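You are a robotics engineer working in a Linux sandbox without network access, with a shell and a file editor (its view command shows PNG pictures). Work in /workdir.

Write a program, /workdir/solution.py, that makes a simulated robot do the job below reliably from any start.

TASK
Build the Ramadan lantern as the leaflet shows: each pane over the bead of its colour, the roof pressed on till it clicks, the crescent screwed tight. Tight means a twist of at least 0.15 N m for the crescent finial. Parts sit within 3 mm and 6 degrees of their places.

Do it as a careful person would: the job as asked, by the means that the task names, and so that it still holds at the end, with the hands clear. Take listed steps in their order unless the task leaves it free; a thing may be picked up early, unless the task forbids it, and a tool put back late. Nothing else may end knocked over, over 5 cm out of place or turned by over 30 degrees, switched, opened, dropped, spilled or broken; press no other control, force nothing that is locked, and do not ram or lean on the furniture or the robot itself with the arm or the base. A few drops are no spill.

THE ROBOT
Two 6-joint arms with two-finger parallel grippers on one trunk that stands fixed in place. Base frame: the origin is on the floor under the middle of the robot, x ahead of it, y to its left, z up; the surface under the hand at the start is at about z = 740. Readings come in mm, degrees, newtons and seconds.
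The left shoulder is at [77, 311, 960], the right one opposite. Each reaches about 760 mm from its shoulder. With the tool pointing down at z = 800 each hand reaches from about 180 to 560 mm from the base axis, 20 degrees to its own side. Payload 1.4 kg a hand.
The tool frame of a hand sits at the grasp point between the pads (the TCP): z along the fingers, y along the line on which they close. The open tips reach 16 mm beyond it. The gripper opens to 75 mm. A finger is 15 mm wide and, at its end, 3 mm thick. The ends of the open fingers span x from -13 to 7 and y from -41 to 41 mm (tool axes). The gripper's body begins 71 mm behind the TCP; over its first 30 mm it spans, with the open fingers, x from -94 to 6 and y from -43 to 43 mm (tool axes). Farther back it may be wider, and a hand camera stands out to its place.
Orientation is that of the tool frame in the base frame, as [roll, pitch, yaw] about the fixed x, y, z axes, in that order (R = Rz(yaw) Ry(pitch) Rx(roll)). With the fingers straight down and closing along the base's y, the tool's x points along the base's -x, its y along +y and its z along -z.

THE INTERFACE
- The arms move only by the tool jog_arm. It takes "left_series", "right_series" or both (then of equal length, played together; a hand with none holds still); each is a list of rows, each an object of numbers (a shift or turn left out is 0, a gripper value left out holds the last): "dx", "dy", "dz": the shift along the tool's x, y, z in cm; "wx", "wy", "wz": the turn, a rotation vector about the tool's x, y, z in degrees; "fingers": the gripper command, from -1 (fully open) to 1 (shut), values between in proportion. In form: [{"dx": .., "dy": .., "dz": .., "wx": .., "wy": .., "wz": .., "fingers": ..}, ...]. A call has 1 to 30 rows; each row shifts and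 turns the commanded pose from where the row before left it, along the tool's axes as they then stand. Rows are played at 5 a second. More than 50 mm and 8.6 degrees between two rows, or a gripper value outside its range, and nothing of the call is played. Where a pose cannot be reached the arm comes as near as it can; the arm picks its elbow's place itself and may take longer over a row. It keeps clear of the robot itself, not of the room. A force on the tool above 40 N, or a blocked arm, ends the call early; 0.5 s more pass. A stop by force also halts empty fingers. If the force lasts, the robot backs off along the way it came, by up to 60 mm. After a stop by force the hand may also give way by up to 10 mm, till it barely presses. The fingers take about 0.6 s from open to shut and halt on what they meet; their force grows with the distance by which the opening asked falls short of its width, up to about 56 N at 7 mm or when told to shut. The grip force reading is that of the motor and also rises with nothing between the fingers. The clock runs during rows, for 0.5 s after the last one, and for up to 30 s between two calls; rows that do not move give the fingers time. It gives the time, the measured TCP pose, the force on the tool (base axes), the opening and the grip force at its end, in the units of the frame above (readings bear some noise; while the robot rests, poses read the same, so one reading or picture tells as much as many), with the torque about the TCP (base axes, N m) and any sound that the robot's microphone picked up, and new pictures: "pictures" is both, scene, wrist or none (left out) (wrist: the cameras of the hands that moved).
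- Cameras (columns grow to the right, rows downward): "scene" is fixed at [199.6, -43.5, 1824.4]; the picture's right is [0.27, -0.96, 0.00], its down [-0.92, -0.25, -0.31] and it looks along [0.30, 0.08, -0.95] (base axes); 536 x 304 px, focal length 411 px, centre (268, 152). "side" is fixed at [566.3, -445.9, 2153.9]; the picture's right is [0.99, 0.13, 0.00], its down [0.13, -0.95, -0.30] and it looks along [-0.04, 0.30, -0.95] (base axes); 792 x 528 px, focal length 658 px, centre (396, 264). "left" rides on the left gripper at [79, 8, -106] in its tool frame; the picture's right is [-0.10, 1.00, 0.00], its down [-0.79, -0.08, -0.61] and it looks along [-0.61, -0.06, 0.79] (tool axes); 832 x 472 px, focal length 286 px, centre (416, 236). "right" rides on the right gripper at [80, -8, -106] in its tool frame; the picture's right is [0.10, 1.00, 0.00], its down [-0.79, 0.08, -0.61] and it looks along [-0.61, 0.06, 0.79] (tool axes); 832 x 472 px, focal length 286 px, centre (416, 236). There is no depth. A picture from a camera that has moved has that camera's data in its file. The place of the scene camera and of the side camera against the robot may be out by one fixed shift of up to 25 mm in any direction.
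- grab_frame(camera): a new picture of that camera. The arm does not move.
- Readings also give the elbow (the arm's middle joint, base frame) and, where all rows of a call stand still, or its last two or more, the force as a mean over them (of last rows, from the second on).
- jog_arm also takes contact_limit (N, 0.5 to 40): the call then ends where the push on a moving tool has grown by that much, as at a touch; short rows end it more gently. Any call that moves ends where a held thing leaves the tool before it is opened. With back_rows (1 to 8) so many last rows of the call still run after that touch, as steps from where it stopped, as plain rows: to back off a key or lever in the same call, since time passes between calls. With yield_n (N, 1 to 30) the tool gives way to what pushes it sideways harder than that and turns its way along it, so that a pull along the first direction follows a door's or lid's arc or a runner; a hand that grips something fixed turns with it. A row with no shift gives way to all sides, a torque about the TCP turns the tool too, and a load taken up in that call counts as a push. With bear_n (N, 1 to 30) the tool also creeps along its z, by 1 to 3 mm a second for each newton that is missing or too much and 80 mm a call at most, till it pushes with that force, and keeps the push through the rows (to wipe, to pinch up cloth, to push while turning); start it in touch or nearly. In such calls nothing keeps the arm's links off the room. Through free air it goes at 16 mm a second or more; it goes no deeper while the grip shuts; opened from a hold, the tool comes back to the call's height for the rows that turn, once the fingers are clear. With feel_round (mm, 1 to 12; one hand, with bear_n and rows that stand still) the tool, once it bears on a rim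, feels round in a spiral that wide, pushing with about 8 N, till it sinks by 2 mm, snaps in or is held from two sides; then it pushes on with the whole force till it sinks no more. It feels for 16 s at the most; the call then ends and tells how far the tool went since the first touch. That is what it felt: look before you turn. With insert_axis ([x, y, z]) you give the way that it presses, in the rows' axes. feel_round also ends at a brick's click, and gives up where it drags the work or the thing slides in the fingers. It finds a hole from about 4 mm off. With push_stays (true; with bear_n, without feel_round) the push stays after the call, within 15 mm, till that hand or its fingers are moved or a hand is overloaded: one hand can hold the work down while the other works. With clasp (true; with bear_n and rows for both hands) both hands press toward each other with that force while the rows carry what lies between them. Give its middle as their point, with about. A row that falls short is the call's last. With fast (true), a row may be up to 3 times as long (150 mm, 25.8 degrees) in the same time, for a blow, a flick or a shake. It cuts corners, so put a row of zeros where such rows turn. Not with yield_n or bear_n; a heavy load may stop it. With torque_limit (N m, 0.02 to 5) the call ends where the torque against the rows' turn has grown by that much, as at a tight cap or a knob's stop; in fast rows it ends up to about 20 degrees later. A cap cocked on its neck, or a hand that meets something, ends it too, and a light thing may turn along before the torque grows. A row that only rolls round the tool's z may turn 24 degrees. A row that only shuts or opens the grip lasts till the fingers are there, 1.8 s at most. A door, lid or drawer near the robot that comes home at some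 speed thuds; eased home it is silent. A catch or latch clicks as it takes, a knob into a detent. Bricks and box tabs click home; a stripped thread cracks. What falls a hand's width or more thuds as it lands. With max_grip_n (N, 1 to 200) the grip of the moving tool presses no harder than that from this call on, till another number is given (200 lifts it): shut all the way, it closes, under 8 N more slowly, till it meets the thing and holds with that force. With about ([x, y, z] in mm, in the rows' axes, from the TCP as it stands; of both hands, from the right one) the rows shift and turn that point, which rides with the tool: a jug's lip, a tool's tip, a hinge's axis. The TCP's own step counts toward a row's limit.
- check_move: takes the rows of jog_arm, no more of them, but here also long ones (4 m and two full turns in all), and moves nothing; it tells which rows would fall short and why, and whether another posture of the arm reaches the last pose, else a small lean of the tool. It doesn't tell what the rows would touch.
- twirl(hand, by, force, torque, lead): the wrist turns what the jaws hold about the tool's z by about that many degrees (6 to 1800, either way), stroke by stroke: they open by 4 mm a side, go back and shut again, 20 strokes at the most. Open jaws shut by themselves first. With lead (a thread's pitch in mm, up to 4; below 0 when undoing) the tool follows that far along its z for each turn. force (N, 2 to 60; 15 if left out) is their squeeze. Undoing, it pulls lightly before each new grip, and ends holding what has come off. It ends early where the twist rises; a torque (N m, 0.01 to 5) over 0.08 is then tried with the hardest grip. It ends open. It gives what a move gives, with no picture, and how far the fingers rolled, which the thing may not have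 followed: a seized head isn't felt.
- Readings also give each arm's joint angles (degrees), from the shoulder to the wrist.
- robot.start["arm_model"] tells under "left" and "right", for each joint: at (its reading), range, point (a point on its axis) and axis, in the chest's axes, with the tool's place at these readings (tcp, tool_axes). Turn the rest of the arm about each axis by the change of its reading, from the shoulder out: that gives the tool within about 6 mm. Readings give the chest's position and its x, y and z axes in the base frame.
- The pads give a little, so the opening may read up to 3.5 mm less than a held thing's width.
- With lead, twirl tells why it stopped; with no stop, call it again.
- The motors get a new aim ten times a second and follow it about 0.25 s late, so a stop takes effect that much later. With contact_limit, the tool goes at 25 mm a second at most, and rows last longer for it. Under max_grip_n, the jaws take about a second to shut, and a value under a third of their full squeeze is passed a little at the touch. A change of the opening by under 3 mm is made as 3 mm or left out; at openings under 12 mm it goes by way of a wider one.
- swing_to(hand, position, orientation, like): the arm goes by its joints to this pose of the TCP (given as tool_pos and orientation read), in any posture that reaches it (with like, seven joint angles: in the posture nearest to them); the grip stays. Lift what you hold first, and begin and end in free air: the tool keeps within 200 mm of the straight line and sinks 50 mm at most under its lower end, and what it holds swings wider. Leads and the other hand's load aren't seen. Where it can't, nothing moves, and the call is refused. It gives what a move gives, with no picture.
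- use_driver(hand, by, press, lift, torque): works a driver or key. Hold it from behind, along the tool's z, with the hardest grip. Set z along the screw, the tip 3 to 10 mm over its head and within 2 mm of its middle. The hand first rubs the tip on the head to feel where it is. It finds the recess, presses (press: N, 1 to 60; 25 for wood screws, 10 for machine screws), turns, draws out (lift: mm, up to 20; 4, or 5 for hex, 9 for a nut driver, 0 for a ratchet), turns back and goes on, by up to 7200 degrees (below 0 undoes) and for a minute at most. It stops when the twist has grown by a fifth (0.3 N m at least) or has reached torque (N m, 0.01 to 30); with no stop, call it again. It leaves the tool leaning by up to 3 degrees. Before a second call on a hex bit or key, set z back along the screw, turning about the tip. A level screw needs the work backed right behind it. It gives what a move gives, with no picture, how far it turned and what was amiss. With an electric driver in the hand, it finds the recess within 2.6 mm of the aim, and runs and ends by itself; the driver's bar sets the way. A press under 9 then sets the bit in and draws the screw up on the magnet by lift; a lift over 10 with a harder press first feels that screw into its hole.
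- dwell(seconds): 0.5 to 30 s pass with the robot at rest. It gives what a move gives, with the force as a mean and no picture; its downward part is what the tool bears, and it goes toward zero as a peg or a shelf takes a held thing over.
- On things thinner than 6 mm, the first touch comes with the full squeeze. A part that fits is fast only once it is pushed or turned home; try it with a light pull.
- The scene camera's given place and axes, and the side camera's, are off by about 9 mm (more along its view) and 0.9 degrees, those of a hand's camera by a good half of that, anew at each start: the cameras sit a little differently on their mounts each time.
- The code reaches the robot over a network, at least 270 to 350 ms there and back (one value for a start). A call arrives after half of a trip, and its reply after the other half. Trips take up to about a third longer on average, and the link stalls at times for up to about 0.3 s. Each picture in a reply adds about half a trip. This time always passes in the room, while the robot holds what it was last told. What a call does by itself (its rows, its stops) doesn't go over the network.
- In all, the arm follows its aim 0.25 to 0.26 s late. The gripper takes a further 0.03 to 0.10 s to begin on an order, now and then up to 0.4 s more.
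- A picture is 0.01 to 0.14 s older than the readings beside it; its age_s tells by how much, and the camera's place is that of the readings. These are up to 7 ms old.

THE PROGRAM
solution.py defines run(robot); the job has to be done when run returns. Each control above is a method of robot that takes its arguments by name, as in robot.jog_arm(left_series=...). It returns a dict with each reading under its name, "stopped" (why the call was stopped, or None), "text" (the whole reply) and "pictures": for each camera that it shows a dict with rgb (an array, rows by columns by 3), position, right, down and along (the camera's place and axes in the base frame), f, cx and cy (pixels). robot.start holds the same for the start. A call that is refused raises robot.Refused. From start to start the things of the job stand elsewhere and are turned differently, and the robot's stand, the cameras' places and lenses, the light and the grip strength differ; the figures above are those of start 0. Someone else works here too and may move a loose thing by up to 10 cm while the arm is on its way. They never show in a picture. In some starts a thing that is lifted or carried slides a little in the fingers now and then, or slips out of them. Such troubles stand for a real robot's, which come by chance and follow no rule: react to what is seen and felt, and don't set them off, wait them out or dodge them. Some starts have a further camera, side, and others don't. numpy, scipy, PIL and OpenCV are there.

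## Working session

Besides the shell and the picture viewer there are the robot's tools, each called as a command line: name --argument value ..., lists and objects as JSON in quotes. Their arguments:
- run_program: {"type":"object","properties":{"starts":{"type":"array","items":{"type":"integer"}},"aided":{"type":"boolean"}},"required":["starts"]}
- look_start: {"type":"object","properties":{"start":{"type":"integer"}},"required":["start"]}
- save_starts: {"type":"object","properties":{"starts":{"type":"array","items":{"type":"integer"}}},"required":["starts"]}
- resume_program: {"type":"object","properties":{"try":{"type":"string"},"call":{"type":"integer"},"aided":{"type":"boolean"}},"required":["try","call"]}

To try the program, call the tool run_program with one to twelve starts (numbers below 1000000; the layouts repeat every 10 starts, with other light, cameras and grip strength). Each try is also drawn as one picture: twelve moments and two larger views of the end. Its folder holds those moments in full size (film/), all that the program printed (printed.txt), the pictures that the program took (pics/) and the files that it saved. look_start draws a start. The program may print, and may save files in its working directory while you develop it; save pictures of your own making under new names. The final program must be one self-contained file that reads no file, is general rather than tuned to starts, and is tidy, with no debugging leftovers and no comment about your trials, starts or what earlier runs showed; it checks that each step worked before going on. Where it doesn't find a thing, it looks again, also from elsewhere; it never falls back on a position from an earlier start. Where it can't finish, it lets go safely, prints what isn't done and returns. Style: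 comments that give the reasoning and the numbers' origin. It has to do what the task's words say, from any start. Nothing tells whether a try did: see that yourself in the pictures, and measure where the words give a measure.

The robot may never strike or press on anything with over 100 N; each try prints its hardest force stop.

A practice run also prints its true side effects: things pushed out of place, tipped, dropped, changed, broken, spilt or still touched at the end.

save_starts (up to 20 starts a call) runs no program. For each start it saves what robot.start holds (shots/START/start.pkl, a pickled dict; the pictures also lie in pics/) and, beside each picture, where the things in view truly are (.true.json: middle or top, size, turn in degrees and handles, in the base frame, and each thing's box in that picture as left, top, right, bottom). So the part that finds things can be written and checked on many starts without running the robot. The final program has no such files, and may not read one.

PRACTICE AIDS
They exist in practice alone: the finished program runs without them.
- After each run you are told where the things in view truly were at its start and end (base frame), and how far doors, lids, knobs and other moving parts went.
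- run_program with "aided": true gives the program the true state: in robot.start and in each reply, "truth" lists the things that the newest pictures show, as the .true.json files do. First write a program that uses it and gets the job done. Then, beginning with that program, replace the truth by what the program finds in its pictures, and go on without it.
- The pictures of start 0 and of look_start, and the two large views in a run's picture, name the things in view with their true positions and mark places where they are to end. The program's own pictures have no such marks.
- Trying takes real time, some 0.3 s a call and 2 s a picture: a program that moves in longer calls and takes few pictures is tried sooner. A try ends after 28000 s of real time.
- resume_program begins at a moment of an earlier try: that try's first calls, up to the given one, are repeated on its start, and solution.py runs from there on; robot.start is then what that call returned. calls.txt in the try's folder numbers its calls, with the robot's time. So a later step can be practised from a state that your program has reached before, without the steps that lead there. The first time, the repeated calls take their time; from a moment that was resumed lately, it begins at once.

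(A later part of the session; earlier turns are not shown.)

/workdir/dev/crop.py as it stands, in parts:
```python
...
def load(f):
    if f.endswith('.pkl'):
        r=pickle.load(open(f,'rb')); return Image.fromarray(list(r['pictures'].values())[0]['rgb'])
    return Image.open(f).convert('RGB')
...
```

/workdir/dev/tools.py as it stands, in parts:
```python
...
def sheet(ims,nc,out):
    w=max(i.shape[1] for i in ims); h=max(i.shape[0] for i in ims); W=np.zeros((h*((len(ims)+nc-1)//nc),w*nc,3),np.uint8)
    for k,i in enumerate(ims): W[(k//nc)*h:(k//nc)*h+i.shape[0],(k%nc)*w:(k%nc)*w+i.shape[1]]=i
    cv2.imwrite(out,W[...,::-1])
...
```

```bash
cd /workdir/dev && cat src/d_arm.py
```

```text
# ---------------------------------------------------------------- one arm

# Link sizes from robot.start["arm_model"]: the shoulder stands 20 off the first axis, the forearm is
# bent by 13.76 degrees, and the TCP lies 44.5 beside the last axis.
SHOULDER_OUT, UPPER_ARM, FOREARM, FOREARM_BEND, WRIST, HAND, TCP_ASIDE = 20, 264, 252.2, 13.76, 74, 166.1, 44.5
# Friction leaves each joint about this far behind its command (degrees, command less reading at rest).
FRICTION = np.array([0.25, 0.48, 0.42, 0.33, 0.28, 0.26])
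STIFFNESS = np.array([80, 80, 80, 10, 10, 10])  # N m per radian, from the force and the lag when pressing
OPEN = 75.0


class Arm:
    """Moves one hand by its true pose.

    Joints here are heading, shoulder, elbow, wrist pitch, wrist yaw and roll, with the same signs for both arms.
    """

    def __init__(self, robot, side):
        self.robot, self.side = robot, side
        left = 1 if side == 'left' else -1
        self.base = np.array([60.6, 300.0 * left, 960.0])
        right, along = unit([-0.0975 * left, 0.995, 0]), unit([-0.609, -0.0597 * left, 0.791])
        self.mount = axes(right, np.cross(along, right), along, [79.5, 8 * left, -106.5])
        self.errors = np.zeros(9)  # see flex()
        self.droop = np.zeros(6)   # what gravity adds to the friction's lag
        self.lead = np.zeros(6)    # on which side of its friction each joint's command stands
        self.sightings = []
        self.frame = None          # where this arm takes the lantern to be
        self.read(robot.start)
        self.aim = self.reading

    # -- kinematics

    def pose_of(self, q):
        T = shift(*self.base) @ rz(q[0]) @ shift(SHOULDER_OUT) @ ry(q[1]) @ shift(0, 0, UPPER_ARM)
        T = T @ ry(q[2] - FOREARM_BEND) @ shift(0, 0, FOREARM) @ ry(q[3] + FOREARM_BEND) @ shift(0, 0, WRIST)
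        return T @ rx(-q[4]) @ rz(q[5]) @ shift(TCP_ASIDE, 0, HAND)

    def joints_of(self, T):
        """The joints for a tool pose, and the room left to the nearest limit (mm of stretch or degrees)."""
        wrist = apply(T, [-TCP_ASIDE, 0, -HAND]) - self.base
        local = rz(-heading(wrist)) @ T
        yaw = math.degrees(math.asin(np.clip(local[1, 2], -1, 1)))
        pitch = math.atan2(local[0, 2], local[2, 2]) % (2 * math.pi)
        out = norm(wrist[:2]) - SHOULDER_OUT - WRIST * math.sin(pitch)
        up = wrist[2] - WRIST * math.cos(pitch)
        bend = math.acos(np.clip((out ** 2 + up ** 2 - UPPER_ARM ** 2 - FOREARM ** 2) / (2 * UPPER_ARM * FOREARM), -1, 1))
        lean = math.atan2(out, up) - math.atan2(FOREARM * math.sin(bend), UPPER_ARM + FOREARM * math.cos(bend))
        shoulder, elbow, pitch = math.degrees(lean), math.degrees(bend) + FOREARM_BEND, math.degrees(pitch)
        roll = heading((rx(yaw) @ ry(-pitch) @ local)[:, 0])
        q = np.array([heading(wrist), shoulder, elbow, pitch - shoulder - elbow, yaw, roll])
        stretch = UPPER_ARM + FOREARM - math.hypot(out, up)
        return q, min(stretch, *(np.array([120, 88, 170, 88, 88, 118]) - abs(q - [0, 30, 0, 0, 0, 0])))

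    def flex(self, q, errors):
        """True less read joints: an offset each, and a give that grows with gravity's lever."""
        upper, fore, hand = np.sin(np.radians([q[1], q[1] + q[2] - FOREARM_BEND, q[1] + q[2] + q[3]]))
        levers = np.array([0.6 * upper + 0.45 * fore + 0.15 * hand, 0.75 * fore + 0.25 * hand, hand])
        return errors[:6] + np.r_[0, errors[6:] * (levers - 0.6), 0, 0]

    def true_pose(self, q, errors=None):
        return self.pose_of(q + self.flex(q, self.errors if errors is None else errors))

    def joints_for(self, T):
        """What the joints read when the tool truly stands at T."""
        q = self.joints_of(T)[0]
        return q - self.flex(q - self.flex(q, self.errors), self.errors)

    def room(self, T):
        if self.joints_of(T)[1] < -10:
            return self.joints_of(T)[1]
        return min(self.joints_of(T)[1], self.joints_of(self.pose_of(self.joints_for(T)))[1])

    def jacobian(self, point):
        """How a point given in the tool's axes moves, in mm for a degree of each joint."""
        return np.array([apply(self.true_pose(self.q + d), point) - apply(self.true_pose(self.q - d), point)
                         for d in np.eye(6) / 2]).T

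    @property
    def tool(self):
        return self.true_pose(self.q)

    @property
    def command(self):
        return self.joints_of(self.aim)[0]

    # -- talking to the robot

    def read(self, reply):
        roll, pitch, yaw = reply[self.side + '_orientation']
        self.reply = reply
        self.reading = shift(*reply[self.side + '_tool_pos']) @ rz(yaw) @ ry(pitch) @ rx(roll)
        self.q = self.joints_of(self.reading)[0]  # finer than the joint readings, which are rounded
        self.width = reply[self.side + '_width']

    def play(self, commands, width=None, **options):
        """Sends joint commands as rows, 30 to a call. Returns why the robot stopped them, or None."""
        for first in range(0, len(commands), 30):
            rows = []
            for q in commands[first:first + 30]:
                aim = self.pose_of(q)
                x = amounts(inverse(self.aim) @ aim) / [10, 10, 10, 1, 1, 1]
                rows.append(dict(zip(('dx', 'dy', 'dz', 'wx', 'wy', 'wz'), map(float, x))))
                self.aim = aim
            if width is not None:
                rows[0]['fingers'] = 1 - 2 * float(width) / OPEN
            last = first + 30 >= len(commands)
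            sent = {name: value for name, value in options.items() if last or name != 'pictures'}
            self.read(self.robot.jog_arm(**{self.side + '_series': rows}, **sent))
            stopped = self.reply['stopped']
            if stopped:
                if 'now the measured' in stopped:
                    self.aim = self.reading
                return stopped
        return None

    def follow(self, path, pace=1.0, **options):
        """Runs through a fine list of joint readings, leading each joint by its friction."""
        path = np.array([self.q, *path])
        poses = [self.pose_of(q) for q in path]
        moves = np.array([amounts(inverse(a) @ b) for a, b in zip(poses, poses[1:])])
        # A row takes 50 mm and 8.6 degrees at most; the rest is left for the lead.
        cost = np.maximum(np.linalg.norm(moves[:, :3], axis=1) / 36, np.linalg.norm(moves[:, 3:], axis=1) / 7)
        along = np.r_[0, np.cumsum(cost / pace + 1e-6)]
        # Half-speed rows at both ends keep the soft arm from swinging.
        speeds = np.r_[0.45, np.ones(max(0, math.ceil(along[-1] - 0.75))), 0.3]
        times = np.r_[0, np.cumsum(speeds)] / speeds.sum() * along[-1]
        rows = np.array([np.interp(times, along, joint) for joint in path.T]).T
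        commands = []
        for before, after in zip(rows, rows[1:]):
            self.lead = np.where(abs(after - before) > 0.02, np.sign(after - before), self.lead)
            commands.append(after + self.lead * FRICTION + self.droop)
        commands = self.bridge(commands[0]) + commands[1:] + [commands[-1]] * ('pictures' in options)
        stopped = self.play(commands, **options)
        if not stopped:
            missed = np.where(np.ptp(path, axis=0) > 1.5, path[-1] - self.q, 0)
            self.droop = np.clip(self.droop + 0.25 * np.clip(missed, -0.6, 0.6), -2, 2)
        return stopped

    def bridge(self, command):
        """Rows from the present command to this one."""
        x = amounts(inverse(self.aim) @ self.pose_of(command))
        return list(np.linspace(self.command, command, 2 + int(max(norm(x[:3]) / 42, norm(x[3:]) / 7.5)))[1:])

    def go(self, *targets, **options):
        """Straight lines through true tool poses; the wrist turns by its joints, so it never winds up."""
        path, q = [], self.q
        for target in targets:
            if self.room(target) < 1:
                raise Failed('a pose is out of reach')
            start, end = self.true_pose(q)[:3, 3], self.joints_for(target)
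            for f in np.linspace(0, 1, 13)[1:]:
                plain = q + f * (end - q)
                T = self.true_pose(plain)
                T[:3, 3] = start + f * (target[:3, 3] - start)
                path.append(self.joints_for(T) if self.room(T) > 1 else plain)
            q = end
        return self.follow(path, **options)

    def hold(self, rows=1, **options):
        return self.play([self.command] * rows, **options)

    def settle(self, point, target, within=0.6):
        """Brings a point of the tool onto a target by the three big joints, which stick less than the wrist's."""
        for _ in range(5):
            error = target - apply(self.tool, point)
            if norm(error * [1, 1, 0.3]) < within:
                return
            rates = self.jacobian(point)[:, :3]
            move = np.r_[np.linalg.lstsq(rates.T @ np.diag([1, 1, 0.1]) @ rates + np.eye(3), rates.T @ (error * [1, 1, 0.1]),
                                         rcond=None)[0], 0, 0, 0]
            move[abs(move) < 0.04] = 0
            lead = np.where(move != 0, np.sign(move), self.lead) * [1, 1, 1, 0, 0, 0]
            # A joint that turns round must first cross its friction; going short of that is put right next time.
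            self.play(self.bridge(self.command + move + 0.85 * (lead - self.lead) * FRICTION))
            self.lead = lead

    def press(self, point, force, rows=6, **options):
        """Builds up a force at a point of the tool by commanding each joint as far ahead as its spring needs."""
        torque = np.degrees(self.jacobian(point)).T @ force / 1000
        command = self.q + self.droop + np.degrees(torque / STIFFNESS)
        return self.play(list(np.linspace(self.command, command, rows + 1)[1:]), **options)

    def view(self):
        """The newest picture from where the hand stands, taking one if the last reply had none."""
        if self.side not in (self.reply.get('pictures') or {}):
            self.reply['pictures'] = self.robot.grab_frame(camera=self.side)['pictures']
        view = View(self.reply['pictures'][self.side], self.tool @ self.mount)
        view.blockers.append((hand_shape(self.width), self.tool))
        return view

    def find_camera(self):
        """The camera sits up to a centimetre off its given place; the fingers in its picture tell where."""
        view, hand = self.view(), hand_shape(self.width)
        view.blockers = []
        starts = [shift(x, y, z) for x in (-4, 4) for y in (-5, 0, 5) for z in (-5, 5)]
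        fit = max((view.fit(hand, self.tool @ s, 8, (6, 6, 6, 0.4, 0.4, 0.4), solid=False) for s in starts),
                  key=lambda f: f.score)
        if fit.score > 0.7:
            self.mount = inverse(fit.pose) @ view.camera
        return fit

    def calibrate(self, seen, info, group):
        """Refits the joints' errors with one more sighting of the frame, which stands level on the table.

        seen is its pose against the camera; sightings of one group show it at the same place.
        """
        noise = np.linalg.inv(info + 1e-6 * np.eye(6)) + np.diag([1, 1, 1, 0.06, 0.06, 0.06])
        self.sightings.append((self.q, self.mount @ seen, np.linalg.cholesky(np.linalg.inv(noise)).T, group))
        places = {g: self.true_pose(q) @ T for q, T, _, g in self.sightings}

        def misfit(x):
            out = [x[:9] / [0.5, 2, 2, 2.5, 2.5, 2.5, 1.5, 1.5, 1.5]]  # the task gives 2 to 6 degrees in all
            for q, T, weight, g in self.sightings:
                dx, dy, yaw = x[9:].reshape(-1, 3)[list(places).index(g)]
                level = shift(places[g][0, 3] + dx, places[g][1, 3] + dy, TABLE) @ rz(heading(places[g][:, 0]) + yaw)
                out.append(weight @ amounts(inverse(level) @ self.true_pose(q, x[:9]) @ T))
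            return np.concatenate(out)

        self.errors = least_squares(misfit, np.r_[self.errors, np.zeros(3 * len(places))], loss='soft_l1',
                                    f_scale=2, ftol=1e-3).x[:9]
```

```bash
cd /workdir/dev && cat src/e_job.py; cat tools.py; cat lib.py
```

```text
# ---------------------------------------------------------------- the job

# grip: the TCP's height on the part; width: what the fingers read on it; opening and force: for taking it;
# turns: the turns about its axis that leave it the same; sides: those at which it can be gripped;
# pitch: the tool's pitch that suits it best, 180 being straight down.
Part = namedtuple('Part', 'shape resting grip width opening force turns sides pitch')
ANY = tuple(range(0, 360, 15))
CANDLE_PART = Part(CANDLE, HELD_UP_CANDLE, 76, 20, 44, 15, ANY, ANY, 160)
PANE_PARTS = {colour: Part(PANES[colour], RACKED_PANES[colour], 100, 52, 68, 20, (0, 180), (90, 270), 155)
              for colour in PANES}
ROOF_PART = Part(ROOF, ROOF, 58, 46, 70, 200, ANY[::4], ANY, 165)
DOME_PART = Part(DOME, DOME, 19, 56, 75, 25, ANY, ANY, 150)
FINIAL_PART = Part(FINIAL, FINIAL, 9, 24, 50, 40, ANY, ANY, 160)
# The corners of the gripper's body, from the task, and of the camera's housing.
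BULK = np.array([*itertools.product((-94, 6), (-43, 43), (-71, -101)),
                 *(apply(shift(80, 0, -106) @ ry(-37.6), p) for p in itertools.product((-24, 24), (-32, 32), (-30, 4)))])


def outlook(target, distance, azimuth, elevation):
    """The tool pose whose camera sees a point from so far, in the part of its picture that the fingers leave free."""
    return shift(*target) @ rz(azimuth) @ ry(90 + elevation) @ shift(0, 0, -distance) @ ry(17) @ shift(-80, 0, 106)


def level(T):
    return shift(*T[:3, 3]) @ rz(heading(T[:, 0]))


class Job:
    def __init__(self, robot):
        self.left, self.right = Arm(robot, 'left'), Arm(robot, 'right')
        self.lantern = FRAME   # grows as parts are put on
        self.stand = 0         # counts the frame's moves
        self.beads = np.zeros((3, 3))

    # -- getting about

    def raised(self, arm, T, height):
        """T lifted to a height, and tipped up as far as the arm needs to reach that."""
        T = shift(0, 0, max(0, height - T[2, 3])) @ T
        across = np.cross(unit([*(T[:2, 3] - arm.base[:2]), 0]), UP)
        ways = [shift(*np.cross(across, UP) * back) @ about(T[:3, 3], turn(*across * tip)) @ T
                for back in (0, 40, 80) for tip in (0, 10, 20, 30, 45)]
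        return next((way for way in ways if arm.room(way) > 8), ways[-1])

    def travel(self, arm, target, height, **options):
        """Goes to a pose by way of a safe height."""
        way = [self.raised(arm, T, height) for T in (arm.tool, target) if T[2, 3] < height - 5]
        return arm.go(*way, target, **options)

    def park(self, arm):
        self.travel(arm, shift(260, 1.2 * arm.base[1], 1020) @ ry(160), 1000)

    # -- the frame

    def see_lantern(self, arm, others=()):
        view = arm.view()
        fit = view.refit(self.lantern, arm.frame, (10, 10, 10, 2, 2, 3), others)
        if fit.score < 0.6:
            raise Failed('the lantern is not where it was')
        arm.frame = fit.pose
        return view, fit

    def find_frame(self, arm, around, radius):
        view = arm.view()
        stances = [shift(0, 0, TABLE) @ rz(a) for a in range(0, 60, 6)]
        fits = [view.fit(self.lantern, T, 6, (20, 20, 20, 5, 5, 6)) for T in view.search(self.lantern, stances, around, radius)]
        return max([NO_FIT, *(f for f in fits if f.count > 200)], key=lambda f: f.score)

    def calibrate(self, arm, views):
        for azimuth, elevation, distance in views:
            middle = arm.frame[:3, 3] + 60 * UP
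            poses = [outlook(middle, distance + more, heading(middle - arm.base) + azimuth * less, elevation)
                     for less in (1, 0.7, 0.4) for more in (0, 40, 80)]
            poses = [T for T in poses if arm.room(T) > 10 and T[2, 3] > 920]
            if not poses:
                continue
            arm.go(poses[0], width=10, pictures='wrist')
            view = arm.view()
            fit = view.fit(self.lantern, arm.frame, 4)
            fit = max(fit, self.find_frame(arm, middle, 0 if fit.score > 0.6 else 120), key=lambda f: f.score)
            if fit.score > 0.6:
                turned = 60 * round(heading((inverse(arm.frame) @ fit.pose)[:, 0]) / 60)
                fit = view.fit(self.lantern, fit.pose @ rz(-turned), 1.5)
                self.read_beads(view, fit.pose)
                seen = inverse(view.camera) @ fit.pose
                arm.calibrate(seen, fit.info, self.stand)
                arm.frame = arm.tool @ arm.mount @ seen

    def read_beads(self, view, frame):
        for k in range(6):
            bead = apply(frame @ rz(60 * k), [[x, 74 + y, 19 - y] for x in (-2, 0, 2) for y in (-2, 0, 2)])
            if view.shows(bead, [(self.lantern, frame)]).all():
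                column, row = np.rint(view.pixels(apply(inverse(view.camera), bead))).astype(int).T
                self.beads[k % 3] += [*np.median(view.tones[row, column], axis=0)[1:], 1]

    def faces(self):
        """The first of the two opposite faces for each colour: the order that best explains the beads' hues."""
        hues = self.beads[:, :2] / np.maximum(self.beads[:, 2:], 1)
        order = max(itertools.permutations(range(3)),
                    key=lambda order: sum(hues[k] @ tone[1:] for k, tone in zip(order, GLASS_TONES.values())))
        return dict(zip(GLASS_TONES, order))

    def draw_frame_near(self, arm):
        """Pulls the frame by a post to where both arms reach its top with room to spare."""
        goal = np.array([290, np.clip(0, arm.frame[1, 3] - 40, arm.frame[1, 3] + 100), TABLE])
        pull = shift(*(goal - level(arm.frame)[:3, 3]) * [1, 1, 0])

        def merit(grasp):
            T = arm.frame @ grasp
            return min(arm.room(T), arm.room(shift(0, 0, 45) @ T), arm.room(pull @ T), 15) \
                - 0.1 * angle(pull[:3, 3], T[:3, 3] - arm.frame[:3, 3] - 112 * UP) - 0.1 * angle(T[:3, 2], -UP)

        grasp = max((rz(60 * k) @ shift(59, 0, 112) @ rz(180) @ ry(pitch) for k in range(6) for pitch in range(120, 161, 5)),
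                    key=merit)
        self.travel(arm, shift(0, 0, 45) @ arm.frame @ grasp, 930, width=50, pictures='wrist')
        self.see_lantern(arm)
        arm.go(arm.frame @ grasp, pace=0.5)
        arm.hold(width=0, max_grip_n=40)
        held = inverse(arm.tool) @ arm.frame
        arm.go(shift(0, 0, 2) @ pull @ arm.tool, pace=0.5)
        arm.frame = arm.tool @ held
        arm.go(arm.tool)
        arm.hold(width=50)
        arm.go(shift(0, 0, 60) @ arm.tool, pictures='wrist')
        self.stand += 1

    # -- taking a part

    def plan(self, arm, part, pose, seat, entry):
        """The grasp, in the part's axes, that the arm manages best both here and over the lantern."""
        def ease(T):
            q = arm.joints_of(T)[0]
            return min(arm.room(T), 20) - 0.03 * abs(q[5]) - 0.03 * abs(q[4])

        def setting(grasp):
            goals = [arm.frame @ seat @ rz(a) @ grasp for a in part.turns]
            return max(min(ease(T), ease(shift(0, 0, entry + 25 - seat[2, 3]) @ T)) for T in goals)

        options = []
        for side, pitch in itertools.product(part.sides, range(90, 216, 5)):
            grasp = shift(0, 0, part.grip) @ rz(side) @ ry(pitch)
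            T = pose @ grasp
            if apply(T, BULK)[:, 2].min() > TABLE + 22 and arm.joints_of(T)[1] > 0:
                options.append((min(ease(T), ease(shift(0, 0, 45) @ T)), 0.2 * abs(pitch - part.pitch), grasp))
        best, chosen = -30, None
        for taking, cost, grasp in sorted(options, key=lambda option: option[1] - option[0]):
            if taking - cost <= best:
                break
            merit = min(taking, setting(grasp)) - cost
            if merit > best and merit + cost > 0:
                best, chosen = merit, grasp
        return chosen

    def take(self, arm, part, pose, grasp):
        self.travel(arm, shift(0, 0, 45) @ pose @ grasp, 930, width=part.opening, pictures='wrist')
        fit = arm.view().fit(part.resting, pose, 8)
        target = fit.pose @ grasp
        arm.go(shift(0, 0, 22) @ target, pictures='wrist')
        fit = arm.view().fit(part.resting, fit.pose, 4)
        target = fit.pose @ grasp
        arm.settle(ZERO, target[:3, 3] + 20 * UP, 1.5)
        arm.go(target, pace=0.3); log('down', amounts(inverse(target) @ arm.tool), arm.reply[arm.side + '_ft_force'])
        held = inverse(arm.tool) @ fit.pose
        arm.hold(width=0, max_grip_n=part.force)
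        arm.go(shift(0, 0, 35) @ arm.tool, pace=0.4)
        return held

    def see_held(self, arm, part, held, spread=4):
        fit = arm.view().fit(part.shape, arm.tool @ held, spread, (5, 5, 5, 5, 5, 5))
        return inverse(arm.tool) @ fit.pose

    def line_up(self, arm, part, held, seat, entry):
        """Brings the part over its place; returns the pose in the fingers and the seat as it is turned."""
        seat = max((seat @ rz(a) for a in part.turns), key=lambda T: self.comfort(arm, arm.frame @ T @ inverse(held), entry - seat[2, 3]))

        def goal(gap):
            return shift(0, 0, entry + gap - seat[2, 3]) @ arm.frame @ seat

        self.travel(arm, goal(25) @ inverse(held), 880 + part.grip, pictures='wrist')
        for attempt in range(6):
            held = self.see_held(arm, part, held, 8 if attempt == 0 else 3)
            self.see_lantern(arm, [(part.shape, arm.tool @ held)])
            error = amounts(inverse(goal(6)) @ arm.tool @ held)
            log('line', error, amounts(inverse(inverse(held))))
            if attempt and norm(error[:2]) < 0.9 and norm(error[3:]) < 1.5:
                break
            if attempt == 0 or norm(error[3:]) >= 1.5:
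                arm.go(goal(6) @ inverse(held), pace=0.4)
            arm.settle(held[:3, 3], goal(6)[:3, 3])
        return held, seat

    def comfort(self, arm, T, rise):
        q = arm.joints_of(T)[0]
        return min(arm.room(T), arm.room(shift(0, 0, rise + 25) @ T), 20) - 0.03 * abs(q[5]) - 0.03 * abs(q[4])

    def lower(self, arm, held, target, pace=0.15):
        stopped = arm.go(target @ inverse(held), pace=pace)
        log('lower', stopped, amounts(inverse(target) @ arm.tool @ held), arm.reply[arm.side + '_ft_force'])

def overlay(view,things,box=None,sc=3,solid=True):
    E=[view.edges(s,T,solid=solid)[1:3] for s,T in things]; U=np.concatenate([e[0] for e in E])
    if box is None: box=(*np.maximum(U.min(0)-15,0).astype(int),*(U.max(0)+15).astype(int)) if len(U) else (0,0,832,472)
    img=cv2.resize((255*(view.rgb[box[1]:box[3],box[0]:box[2]]/255.)**.7).astype(np.uint8),None,fx=sc,fy=sc,interpolation=cv2.INTER_CUBIC)
    for (u,n),col in zip(E,[(0,255,255),(255,0,255),(255,255,255),(0,255,0)]*9):
        for a,b in zip(u,n):
            q=(a-box[:2]+.5)*sc-.5; t=np.array([b[1],-b[0]])*1.5
            cv2.line(img,tuple(((q-t)*16).astype(int)),tuple(((q+t)*16).astype(int)),col,1,cv2.LINE_AA,4)
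    return img
def sheet(ims,nc,out):
    w=max(i.shape[1] for i in ims); h=max(i.shape[0] for i in ims); W=np.zeros((h*((len(ims)+nc-1)//nc),w*nc,3),np.uint8)
    for k,i in enumerate(ims): W[(k//nc)*h:(k//nc)*h+i.shape[0],(k%nc)*w:(k%nc)*w+i.shape[1]]=i
    cv2.imwrite(out,W[...,::-1])
class FakeRobot:
    def __init__(s,rep): s.start=rep
def arm_of(rep,side=None):
    if isinstance(rep,str): rep=pickle.load(open(rep,'rb'))
    return Arm(FakeRobot(rep),side or list(rep['pictures'])[0])
def truth(rep,name): return [t for t in rep.get('truth',[]) if name in t['name']]
def tpose(t): return shift(*t['centre'])@rz(t['yaw'])@rx(t['tilt'])@shift(0,0,-t['size'][2]/2)
def show(T): return '[%.1f %.1f %.1f | yaw %.1f tilt %.1f]'%(*T[:3,3],heading(T[:,0]),angle(T[:3,2],UP))
# ---- run-time logging
KNOWN=set(); NCALL=[0]
def log(*a):
    print('#%d'%NCALL[0],*[round(x,2) if isinstance(x,float) else x for x in a],flush=True)
def note(kind,**k):
    with open('log.pkl','ab') as f: pickle.dump(dict(kind=kind,call=NCALL[0],**k),f)
class Logged:
    def __init__(s,robot): s.r=robot; s.start=robot.start; s.Refused=robot.Refused; s.truth={}; s.keep(robot.start)
    def keep(s,rep):
        if rep.get('truth'): s.truth=rep['truth']
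    def __getattr__(s,name):
        def call(**k):
            rep=getattr(s.r,name)(**k); NCALL[0]+=1; s.keep(rep)
            note('call',name=name,args=k,rep={a:b for a,b in rep.items() if a!='pictures'})
            if rep.get('stopped'): log('STOP',rep['stopped'])
            extra=[l for l in rep['text'].split('\n') if not l.startswith(('time','left_','right_','chest','truth')) and l.strip() and 'picture' not in l and 'joints allow' not in l and l!='taken']
            if extra and not rep.get('stopped'): log('TEXT',' / '.join(extra)[:300])
            return rep
        return call
def instrument():
    fit0=View.fit; play0=Arm.play; view0=Arm.view
    def view(s):
        v=view0(s); v.tag=(NCALL[0],s.side,s.width,s.tool); cv2.imwrite('v%03d_%s.png'%v.tag[:2],v.rgb[...,::-1],[16,1]); return v
    def fit(s,shape,guess,*a,**k):
        f=fit0(s,shape,guess,*a,**k)
        key=(shape.name,len(shape.marks),len(shape.solids),float(shape.limbs.sum()))
        if key not in KNOWN: KNOWN.add(key); note('shape',key=key,data=shape.__dict__)
        if f.pose is not None: note('fit',shape=key,name=shape.name,tag=getattr(s,'tag',None),camera=s.camera,f=s.f,guess=guess,pose=f.pose,score=f.score,count=f.count,info=f.info,caller=sys._getframe(1).f_code.co_name)
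        return f
    def play(s,commands,*a,**k):
        r=play0(s,commands,*a,**k); note('play',side=s.side,command=s.command,q=s.q,lead=s.lead,droop=s.droop,errors=s.errors); return r
    View.fit=fit; Arm.play=play; Arm.view=view
def save_state(job,name,**more):
    st=dict(call=NCALL[0],job={k:v for k,v in job.__dict__.items() if k not in('left','right','lantern','robot')},lantern=job.lantern.__dict__,more=more,
            arms={a.side:{k:v for k,v in a.__dict__.items() if k not in('robot','reply')} for a in (job.left,job.right)})
    pickle.dump(st,open('state_%s.pkl'%name,'wb')); log('STATE',name)
def load_state(job,path):
    st=pickle.load(open(path,'rb')); job.__dict__.update(st['job']); job.lantern=copy.copy(FRAME); job.lantern.__dict__=st['lantern']; NCALL[0]=st['call']
    for a in (job.left,job.right): a.__dict__.update(st['arms'][a.side])
    return st['more']
def records(run):
    out=[]
    with open('/workdir/runs/%s/log.pkl'%run,'rb') as f:
        while True:
            try: out.append(pickle.load(f))
            except EOFError: return out

def tfit(job,arm,R,name,shape,pick=None,T=None):
    """look at a thing known from the truth and fit it"""
    if T is None:
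        ts=[t for t in R.start['truth']+list(R.truth) if name in t['name'] and 'board' not in t['name']]
        t=pick(ts) if pick else ts[-1]; T=tpose(t)
    c=apply(T,shape.middle)
    P=[outlook(c,d,heading(c-arm.base),e) for d in (250,300,350) for e in (55,45)]
    job.travel(arm,[p for p in P if arm.room(p)>10 and p[2,3]>920][0],job.safe,width=10,pictures='wrist')
    v=arm.view(); C=v.search(shape,[shift(0,0,T[2,3])@shift(*-T[:3,3])@T],T[:2,3],0,keep=1)
    f=v.fit(shape,C[0],5); log(name,f.score,f.count,show(f.pose),show(T)); return f.pose
def first(run,name): 
    import json
    return tpose([t for t in json.load(open('/workdir/shots/%d/pics/000_scene.true.json'%(run%10)))['things'] if name in t['name'] and 'board' not in t['name']][0])

def view_of(run,r):
    """the View of a logged fit"""
    n,side,width,tool=r['tag']; rgb=cv2.imread('/workdir/runs/%s/v%03d_%s.png'%(run,n,side))[...,::-1].copy()
    v=View(dict(rgb=rgb,f=r['f'],cx=416,cy=236),r['camera']); v.blockers.append((hand_shape(width),tool)); v.tag=r['tag']; return v
import glob as _g, os as _o, pickle, time, sys
for _f in sorted(_g.glob('/workdir/dev/src/[a-e]_*.py')): exec(compile(open(_f).read(),_f,'exec'))
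np.set_printoptions(precision=2,suppress=True,linewidth=200)
exec(open('/workdir/dev/tools.py').read())
```

```bash
cd /workdir/dev; for f in x_one.py x_two.py x_three.py x_four.py x_five.py x_six.py x_survey.py ov.py crop.py; do echo "=== $f"; cat $f; done; ls ../runs ../shots
```

```text
=== x_one.py
def tfit(job,arm,R,name,shape,pick=None):
    """look at a thing known from the truth and fit it"""
    ts=[t for t in R.start['truth']+list(R.truth) if name in t['name'] and 'board' not in t['name']]
    t=pick(ts) if pick else ts[-1]; T=tpose(t); c=apply(T,shape.middle)
    P=[outlook(c,d,heading(c-arm.base),e) for d in (250,300,350) for e in (55,45)]
    job.travel(arm,[p for p in P if arm.room(p)>10 and p[2,3]>920][0],950,width=10,pictures='wrist')
    v=arm.view(); C=v.search(shape,[shift(0,0,T[2,3])@shift(*-T[:3,3])@T],T[:2,3],0,keep=1)
    f=v.fit(shape,C[0],5); log(name,f.score,f.count,show(f.pose),show(T)); return f.pose
def run(robot):
    instrument(); R=Logged(robot); job=Job(R); start=int(os.getcwd().split('start')[-1])
    for a in (job.left,job.right): a.find_camera()
    for a in (job.left,job.right): job.park(a)
    a=job.right
    a.go(outlook([480,-60,780],400,25,45),width=10,pictures='wrist')
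    f=job.find_frame(a,(480,-60),200); log('frame',f.score,f.count,show(f.pose),truth(robot.start,'frame')[0]['centre']); a.frame=f.pose
    job.calibrate(a,[(0,50,300),(-45,45,280),(40,60,280)]); log(a.errors,show(a.frame))
    job.draw_frame_near(a); log('drawn',show(a.frame),truth(a.reply,'frame')[0]['centre'])
    V=[(0,55,260),(-60,45,280),(50,65,260)]
    job.calibrate(a,V); log(a.errors,show(a.frame))
    if start%2:
        job.park(a); a=job.left; a.frame=job.right.frame
        job.calibrate(a,[(0,50,330),(60,45,280),(-50,65,260),(20,70,230)]); log(a.errors,show(a.frame),job.beads[:,:2]/job.beads[:,2:],job.faces())
        save_state(job,'cal')
        P=CANDLE_PART; pose=tfit(job,a,R,'candle',P.resting); seat=shift(0,0,FLOOR)
        g=job.plan(a,P,pose,seat,128); log('grasp',amounts(g))
        held=job.take(a,P,pose,g); log('width',a.width)
        job.travel(a,shift(0,0,140)@a.frame@shift(0,0,P.grip)@rz(heading(a.frame[:3,3]-a.base)-heading(a.frame[:,0]))@ry(160),980)
        held,seat=job.line_up(a,P,held,seat,46)
        job.lower(a,held,a.frame@seat); a.hold(width=P.opening,pictures='wrist'); a.go(shift(0,0,90)@a.tool,pictures='wrist')
        log(truth(a.reply,'candle'),truth(a.reply,'frame'))
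        job.lantern=job.lantern.joined(CANDLE,seat,False); save_state(job,'candle')
        for c,k in job.faces().items():
            for j in (0,1):
                P=PANE_PARTS[c]; ts=sorted([t for t in robot.start['truth'] if t['name']==c+' pane'],key=lambda t:t['centre'][0])
                pose=tfit(job,a,R,c,P.resting,lambda _:ts[j]); seat=rz(60*k+180*j)@shift(0,PANE_APOTHEM,FLOOR)
                g=job.plan(a,P,pose,seat,128); log('grasp',angle(g[:3,2],UP))
                held=job.take(a,P,pose,g); log('width',a.width)
                held,seat=job.line_up(a,P,held,seat,128)
                job.lower(a,held,shift(0,0,90)@a.frame@seat); job.lower(a,held,shift(0,0,25)@a.frame@seat,.3)
                a.hold(width=P.opening); a.go(shift(0,0,60)@a.tool,pictures='wrist')
                v,f=job.see_lantern(a); f=v.fit(P.shape,a.frame@seat,3,others=[(job.lantern,a.frame)]); log('seated',f.score,f.count,amounts(inverse(a.frame@seat)@f.pose),[t['centre'] for t in truth(a.reply,c)])
                job.lantern=job.lantern.joined(P.shape,seat,False); save_state(job,c+str(j))
    else:
        save_state(job,'cal')
        P=ROOF_PART; pose=tfit(job,a,R,'roof',P.resting); seat=shift(0,0,120)
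        g=job.plan(a,P,pose,seat,128); log('grasp',angle(g[:3,2],UP))
        held=job.take(a,P,pose,g); log('width',a.width)
        held,seat=job.line_up(a,P,held,seat,128); save_state(job,'roofover',held=held,seat=seat)
        job.lower(a,held,a.frame@seat)
        for F in (5,10,15,20,25,30,35):
            a.press(held[:3,3],-F*UP,3); log('press',F,amounts(inverse(a.frame@seat)@a.tool@held),a.reply['right_ft_force'])
            if 'click' in a.reply['text']: break
        a.press(held[:3,3],ZERO); a.hold(width=P.opening); a.go(shift(0,0,80)@a.tool,pictures='wrist'); log(truth(a.reply,'roof'),truth(a.reply,'frame'))
        save_state(job,'roof',seat=seat)
=== x_two.py
def run(robot):
    instrument(); R=Logged(robot); job=Job(R); m=load_state(job,'/workdir/runs/010_start104/state_roof.pkl'); a=job.right; job.safe=1030
    roof=m['seat']; job.lantern=job.lantern.joined(ROOF,roof,True)
    P=DOME_PART; pose=tfit(job,a,R,'dome',P.resting,T=first(4,'dome')); seat=shift(0,0,120+ROOF_STEP)
    g=job.plan(a,P,pose,seat,232); log('grasp',angle(g[:3,2],UP))
    held=job.take(a,P,pose,g); log('width',a.width)
    D=shift(380,-80,1130)@rz(95)@ry(-90)
    T=max((D@rz(k)@inverse(held) for k in range(0,360,15)),key=lambda T:min(a.room(T),15)-abs(a.joints_of(T)[0][5])*.1); log(a.room(T),a.joints_of(T)[0])
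    job.travel(a,T,1050); held=job.see_held(a,P,held)
    L=job.left
    for az,d in ((-85,210),(-60,190)):
        V=outlook(D[:3,3],d,az,5); log(L.room(V)); L.go(V,width=0,pictures='wrist')
    V=outlook(apply(a.frame,[0,0,232]),220,-75,10); log(L.room(V)); L.go(shift(0,30,40)@V); L.go(V)
    a.go(shift(0,0,270)@a.frame@shift(0,0,P.grip)@rz(heading(a.frame[:3,3]-a.base)-heading(a.frame[:,0]))@ry(150))
    held,seat=job.line_up(a,P,held,seat,232); L.hold(pictures='wrist'); save_state(job,'domeover',held=held,seat=seat)
    for h in (40,25,10,0,-6):
        job.lower(a,held,shift(0,0,h)@a.frame@seat); L.hold(pictures='wrist')
    a.hold(width=P.opening); a.go(shift(0,0,70)@a.tool,pictures='wrist'); L.hold(pictures='wrist'); log(truth(a.reply,'dome'),truth(a.reply,'frame'))
    save_state(job,'dome',seat=seat)
=== x_three.py
def run(robot):
    instrument(); R=Logged(robot); job=Job(R); m=load_state(job,'/workdir/runs/012_start104/state_dome.pkl'); a=job.right; L=job.left; job.safe=1030
    job.lantern=job.lantern.joined(DOME,shift(0,0,176),True)
    P=FINIAL_PART; pose=tfit(job,a,R,'finial',P.resting,T=first(4,'finial')); seat=shift(0,0,218)
    G=[shift(0,0,9)@rz(s)@ry(110)@rz(180)@shift(0,0,-10) for s in range(0,360,5)]
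    g=min((g for g in G if (pose@g)[2,2]<0),key=lambda g:abs((pose@g)[2,1])); log(a.room(pose@g),show(pose@g))
    held=job.take(a,P,pose,g); log('width',a.width)
    held=job.see_held(a,P,held); log(amounts(inverse(held)@inverse(g)))
    D=shift(380,-80,1130)@rz(95)@ry(-90)
    T=max((D@rz(k)@inverse(held) for k in range(0,360,15)),key=lambda T:min(a.room(T),15)-abs(a.joints_of(T)[0][5])*.1); log(a.room(T),a.joints_of(T)[0])
    L.go(shift(0,40,100)@L.tool)
    job.travel(a,T,1050); held=job.see_held(a,P,held)
    for az,d in ((-85,190),(-60,170)):
        V=outlook(D[:3,3],d,az,5); log(L.room(V)); L.go(V,width=0,pictures='wrist')
    save_state(job,'shown',held=held)
    for b in range(0,360,15):
        T=a.frame@shift(0,0,240)@rz(b)@inverse(held); log(b,int(a.room(T)),a.joints_of(T)[0].round(0))
=== x_four.py
def run(robot):
    instrument(); R=Logged(robot); job=Job(R); m=load_state(job,'/workdir/runs/014_start104/state_shown.pkl'); a=job.right; L=job.left; job.safe=1030
    P=FINIAL_PART; seat=shift(0,0,218); held=m['held']
    L.go(shift(230,420,1050)@ry(150))
    a.go(a.frame@shift(0,0,400)@rz(165)@inverse(held)); a.go(a.frame@shift(0,0,300)@rz(165)@inverse(held))
    P=P._replace(turns=(165,))
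    held,seat=job.line_up(a,P,held,seat,232); save_state(job,'over',held=held,seat=seat)
    for h in (14,10,6,0):
        job.lower(a,held,shift(0,0,h)@a.frame@seat); a.hold(pictures='wrist'); log([(t['centre'],t['yaw'],t['tilt']) for t in truth(a.reply,'finial')+truth(a.reply,'dome')])
    save_state(job,'on',held=held,seat=seat)
    a.press(held[:3,3],ZERO,2); a.hold(width=P.opening,pictures='wrist'); a.go(a.tool@shift(0,0,-50),pictures='wrist'); log(truth(a.reply,'finial'))
    save_state(job,'set',seat=seat)
=== x_five.py
def run(robot):
    instrument(); R=Logged(robot); job=Job(R); m=load_state(job,'/workdir/runs/016_start104/state_set.pkl'); a=job.right; L=job.left; job.safe=1030
    a.go(shift(0,0,25)@a.tool); a.go(shift(a.tool[0,3]+20,a.tool[1,3]+20,1090)@rz(30)@ry(140))
    job.lantern=job.lantern.joined(FINIAL,shift(0,0,222),False); a.frame=pickle.load(open("/workdir/runs/012_start104/state_dome.pkl","rb"))["arms"]["right"]["frame"]
    h=heading(a.frame[:3,3]-a.base); c=apply(a.frame,[0,0,237])
    G=lambda az,z=0: shift(*c)@shift(0,0,z)@rz(az)@ry(167)
    a.go(shift(0,0,70)@shift(*c)@rz(h)@ry(150),width=50,pictures='wrist'); v,f=job.see_lantern(a); log(f.score,f.count,show(a.frame))
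    f=max((v.fit(FINIAL,a.frame@shift(0,0,224)@rz(y),4,(1,1,4,1,1,15)) for y in range(0,180,20)),key=lambda f:f.score); log(f.score,f.count,show(inverse(a.frame)@f.pose))
    c=apply(a.frame,[0,0,237]); az=h+wrap(heading(f.pose[:,0])-h,180)
    a.go(G(az,40),pictures='wrist'); job.see_lantern(a);  c=apply(a.frame,[0,0,237]); a.go(G(az),pace=.4)
    for k in range(14):
        a.settle(ZERO,c,1.2); a.hold(width=0,max_grip_n=40); w=a.width; t0=a.reply['right_wrist_torque']
        az0=az; az=h-90
        s=a.go(*[G(x,-3) for x in np.linspace(az0,az,7)[1:]],torque_limit=.15,pictures='wrist')
        log(k,w,a.width,s,t0,a.reply['right_wrist_torque'],a.reply['right_ft_force'],(a.command-a.q),a.tool[:3,3]-c,[(t['centre'],t['yaw'],t['tilt']) for t in truth(a.reply,'finial')+truth(a.reply,'frame')])
        if s: break
        a.hold(width=50); az=h+90
        a.go(*[G(x) for x in np.linspace(h-90,az,7)[1:]])
    save_state(job,'snug',c=c)
    for k in range(8):
        a.play([a.command+[0,0,0,0,0,.6]]*3,pictures='wrist' if k%2 else 'none')
        log(k,a.q[5],a.reply['right_wrist_torque'],(a.command-a.q),[(t['centre'],t['yaw'],t['tilt']) for t in truth(a.reply,'finial')+truth(a.reply,'frame')])
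    a.hold(width=50); a.go(shift(0,0,70)@a.tool)
=== x_six.py
def run(robot):
    instrument(); R=Logged(robot); job=Job(R); m=load_state(job,'/workdir/runs/019_start104/state_snug.pkl'); a=job.right
    c=m['c']
    for k in range(32):
        T=about(c,rz(-2))@a.aim
        a.play([a.joints_of(T)[0]]*3,pictures='wrist' if k%3==2 else 'none')
        log(k,round(heading(a.tool[:,1]),1),a.reply['right_wrist_torque'][2],a.reply['right_ft_force'],(a.command-a.q)[3:],[(t['centre'][2],t['yaw']) for t in truth(a.reply,'finial')+truth(a.reply,'frame')] if k%3==2 else '')
    a.hold(width=50); a.go(shift(0,0,70)@a.tool)
=== x_survey.py
def run(robot):
    instrument(); R=Logged(robot); job=Job(R); start=int(os.getcwd().split('start')[-1]); data=[]
    for a in (job.left,job.right): a.find_camera()
    for a in (job.left,job.right): job.park(a)
    fy=truth(robot.start,'frame')[0]['centre'][1]
    for a,L in ((job.right,[((490,-60),400,45,0),((490,-330),380,50,0),((490,-480),380,50,0),((480,fy-350),300,55,25)]),(job.left,[((490,0),400,45,0),((490,300),380,40,0),((490,fy+320),300,50,-20)])):
        for c,d,e,az in L:
            c=np.array([*c,780.]); T=outlook(c,d,heading(c-a.base)+az,e)
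            if a.room(T)<3: log('no',c,a.room(T)); continue
            a.go(T,width=6,pictures='wrist'); rep=dict(a.reply); rep['pictures']={a.side:rep['pictures'][a.side]}; data.append((a.side,a.mount,rep))
        job.park(a)
    pickle.dump((robot.start['truth'],data),open('data.pkl','wb'))
    if start%10<2:
        a=job.right; rng=np.random.default_rng(start); out=[]
        while len(out)<250:
            q=rng.uniform([-60,-50,90,-85,-70,-115],[80,50,168,85,70,115]); T=a.pose_of(q)
            if T[2,2]>.3 or not 760<T[2,3]<1150 or T[0,3]<100 or a.joints_of(T)[1]<1 or abs(a.joints_of(T)[0]-q).max()>1: continue
            x=amounts(inverse(a.aim)@T)/[10,10,10,1,1,1]
            try: out.append((q,robot.check_move(right_series=[dict(zip(('dx','dy','dz','wx','wy','wz'),map(float,x)))])['text']))
            except robot.Refused as e: out.append((q,'REF '+str(e)))
        pickle.dump(out,open('checks.pkl','wb'))
=== ov.py
# ov.py run scale ncol call[,call..] [name filter]: overlays of the last fit of each (call, shape)
from lib import *
run,sc,nc=sys.argv[1],float(sys.argv[2]),int(sys.argv[3]); calls=[int(c) for c in sys.argv[4].split(',')]; flt=sys.argv[5] if len(sys.argv)>5 else ''
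R=records(run); ims=[]
def shape_of(r):
    if r.get('shape'): s=copy.copy(FRAME); s.__dict__=shapes[r['shape']]; return s
    return {s.name:s for s in (FRAME,ROOF,DOME,FINIAL,CANDLE,*PANES.values())}[r['name']]
shapes={r['key']:r['data'] for r in R if r['kind']=='shape'}
for c in calls:
    F=[r for r in R if r['kind']=='fit' and r['call']==c and r['name']!='hand' and flt in r['name']]; best={}
    for r in F:
        if r['name'] not in best or r['score']>=best[r['name']]['score']-.02: best[r['name']]=r
    if not best: continue
    for r in best.values(): print(c,r['name'],r['caller'],round(r['score'],2),r['count'],show(r['pose']))
    im=overlay(view_of(run,F[-1]),[(shape_of(r),r['pose']) for r in best.values()],sc=sc); cv2.putText(im,str(c),(3,14),0,.5,(255,255,255)); ims.append(im)
sheet(ims,nc,'../pics/m.png')
=== crop.py
import sys,pickle
from PIL import Image
def load(f):
    if f.endswith('.pkl'):
        r=pickle.load(open(f,'rb')); return Image.fromarray(list(r['pictures'].values())[0]['rgb'])
    return Image.open(f).convert('RGB')
# crop.py out scale ncol gamma file:x0,y0,x1,y1 ...
out=sys.argv[1]; sc=float(sys.argv[2]); nc=int(sys.argv[3]); gam=float(sys.argv[4]); ims=[]
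for a in sys.argv[5:]:
    f,_,b=a.partition(':'); im=load(f)
    if b: im=im.crop(tuple(map(int,b.split(','))))
    im=im.point(lambda v:int(255*(v/255)**gam))
    ims.append(im.resize((int(im.width*sc),int(im.height*sc)),Image.BICUBIC))
w=max(i.width for i in ims); h=max(i.height for i in ims)
W=Image.new('RGB',(w*nc,h*((len(ims)+nc-1)//nc)))
for k,i in enumerate(ims): W.paste(i,((k%nc)*w,(k//nc)*h))
W.save(out)
../runs:
002_start3
003_start0
004_start7
006_start27
007_start27
008_start1
008_start4
009_start101
009_start102
009_start103
010_start103
010_start104
011_start104
012_start104
013_start104
014_start104
015_start104
016_start104
017_start104
018_start104
019_start104
020_start104
021_start110
021_start111
021_start112
021_start113
021_start114
021_start115
021_start116
021_start117
021_start118
021_start119

../shots:
0
1
10
11
12
13
14
15
16
17
18
19
2
27
28
3
37
38
4
47
48
5
57
58
6
67
7
77
8
87
9
97
```

View /workdir/start0/pics/000_side.png

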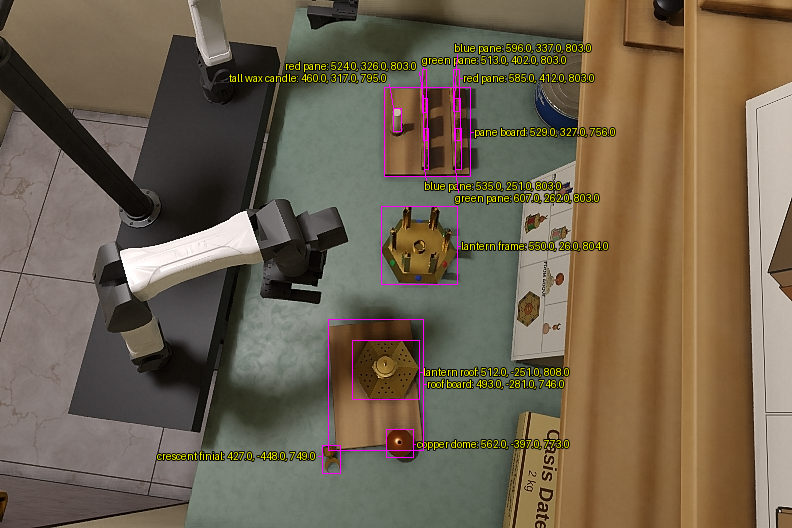

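```bash
cd /workdir/dev && cat > a1.py <<'E'
from lib import *
ims=[[],[],[]]
for s in range(110,120):
    tr,data=pickle.load(open('../runs/021_start%d/data.pkl'%s,'rb'))
    print(s,len(data),[d[0][0] for d in data])
    R=[d for d in data if d[0]=='right']; L=[d for d in data if d[0]=='left']
    ims[0].append(R[1][2]['pictures']['right']['rgb'][:330,150:680])
    ims[1].append(L[1][2]['pictures']['left']['rgb'][:330,150:680])
sheet(ims[0],3,'../pics/m.png'); sheet(ims[1],3,'../pics/m2.png')
print(tr)
import collections
for s in (110,111):
    C=pickle.load(open('../runs/021_start%d/checks.pkl'%s,'rb'))
    import re
    print(collections.Counter(re.sub(r'[-\d.]+','N',t)[:200] for q,t in C).most_common(10))
E
python a1.py
```

```text
110 7 ['r', 'r', 'r', 'r', 'l', 'l', 'l']
111 7 ['r', 'r', 'r', 'r', 'l', 'l', 'l']
112 7 ['r', 'r', 'r', 'r', 'l', 'l', 'l']
113 7 ['r', 'r', 'r', 'r', 'l', 'l', 'l']
114 7 ['r', 'r', 'r', 'r', 'l', 'l', 'l']
115 7 ['r', 'r', 'r', 'r', 'l', 'l', 'l']
116 7 ['r', 'r', 'r', 'r', 'l', 'l', 'l']
117 7 ['r', 'r', 'r', 'r', 'l', 'l', 'l']
118 7 ['r', 'r', 'r', 'r', 'l', 'l', 'l']
119 7 ['r', 'r', 'r', 'r', 'l', 'l', 'l']
[{'name': 'lantern frame', 'centre': [527.0, -68.0, 804.0], 'size': [173.0, 150.0, 128.0], 'yaw': 47.0, 'tilt': 0, 'foot_top_z': [740.0, 868.0]}, {'name': 'tall wax candle', 'centre': [411.0, 290.0, 795.0], 'size': [20.0, 20.0, 86.0], 'yaw': -81.0, 'tilt': 0, 'foot_top_z': [752.0, 838.0]}, {'name': 'red pane', 'centre': [476.0, 300.0, 803.0], 'size': [52.0, 4.0, 102.0], 'yaw': -81.0, 'tilt': 0, 'foot_top_z': [752.0, 854.0]}, {'name': 'green pane', 'centre': [464.0, 375.0, 803.0], 'size': [52.0, 4.0, 102.0], 'yaw': -81.0, 'tilt': 0, 'foot_top_z': [752.0, 854.0]}, {'name': 'blue pane', 'centre': [488.0, 225.0, 803.0], 'size': [52.0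, 4.0, 102.0], 'yaw': -81.0, 'tilt': 0, 'foot_top_z': [752.0, 854.0]}, {'name': 'red pane', 'centre': [536.0, 387.0, 803.0], 'size': [52.0, 4.0, 102.0], 'yaw': -81.0, 'tilt': 0, 'foot_top_z': [752.0, 854.0]}, {'name': 'green pane', 'centre': [560.0, 237.0, 803.0], 'size': [52.0, 4.0, 102.0], 'yaw': -81.0, 'tilt': 0, 'foot_top_z': [752.0, 854.0]}, {'name': 'blue pane', 'centre': [548.0, 312.0, 803.0], 'size': [52.0, 4.0, 102.0], 'yaw': -81.0, 'tilt': 0, 'foot_top_z': [752.0, 854.0]}, {'name': 'copper dome', 'centre': [508.0, -488.0, 768.0], 'size': [56.0, 56.0, 42.0], 'yaw': 89.0, 'tilt': 20, 'foot_top_z': [738.0, 798.0]}, {'name': 'lantern roof', 'centre': [517.0, -289.0, 808.0], 'size': [141.0, 122.0, 112.0], 'yaw': -174.0, 'tilt': 0, 'foot_top_z': [752.0, 864.0]}, {'name': 'crescent finial', 'centre': [408.0, -404.0, 757.0], 'size': [32.0, 24.0, 54.0], 'yaw': -56.0, 'tilt': 119, 'foot_top_z': [729.0, 786.0]}, {'name': 'pane board', 'centre': [481.0, 301.0, 756.0], 'size': [230.0, 200.0, 32.0], 'yaw': -81.0, 'tilt': 0, 'foot_top_z': [740.0, 772.0]}, {'name': 'roof board', 'centre': [501.0, -339.0, 746.0], 'size': [260.0, 180.0, 12.0], 'yaw': -94.0, 'tilt': 0, 'foot_top_z': [740.0, 752.0]}]
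[('every row is in reach', 224), ("right hand would fall short: row N (row N: the arm would meet the robot's body; short by N mm and N degrees; no clear posture reaches the last pose from here; it does with the tool turned by [N, N, N]", 12), ("right hand would fall short: row N (row N: the arm would meet the robot's body; short by N mm and N degrees; no clear posture reaches the last pose from here)", 8), ('right hand would fall short: row N (row N: joint N at its end (N is at the shoulder); short by N mm and N degrees; another posture of the arm reaches the last pose)', 3), ("right hand would fall short: row N (row N: the arm would meet the robot's body; short by N mm and N degrees; another posture of the arm reaches the last pose)", 3)]
[('every row is in reach', 216), ("right hand would fall short: row N (row N: the arm would meet the robot's body; short by N mm and N degrees; no clear posture reaches the last pose from here)", 18), ("right hand would fall short: row N (row N: the arm would meet the robot's body; short by N mm and N degrees; no clear posture reaches the last pose from here; it does with the tool turned by [N, N, N]", 8), ("right hand would fall short: row N (row N: the arm would meet the robot's body; short by N mm and N degrees; another posture of the arm reaches the last pose)", 4), ('right hand would fall short: row N (row N: joint N at its end (N is at the shoulder); short by N mm and N degrees; another posture of the arm reaches the last pose)', 3), ('right hand would fall short: row N (row N: joint N at its end (N is at the shoulder); short by N mm and N degrees; no clear posture reaches the last pose from here)', 1)]
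```

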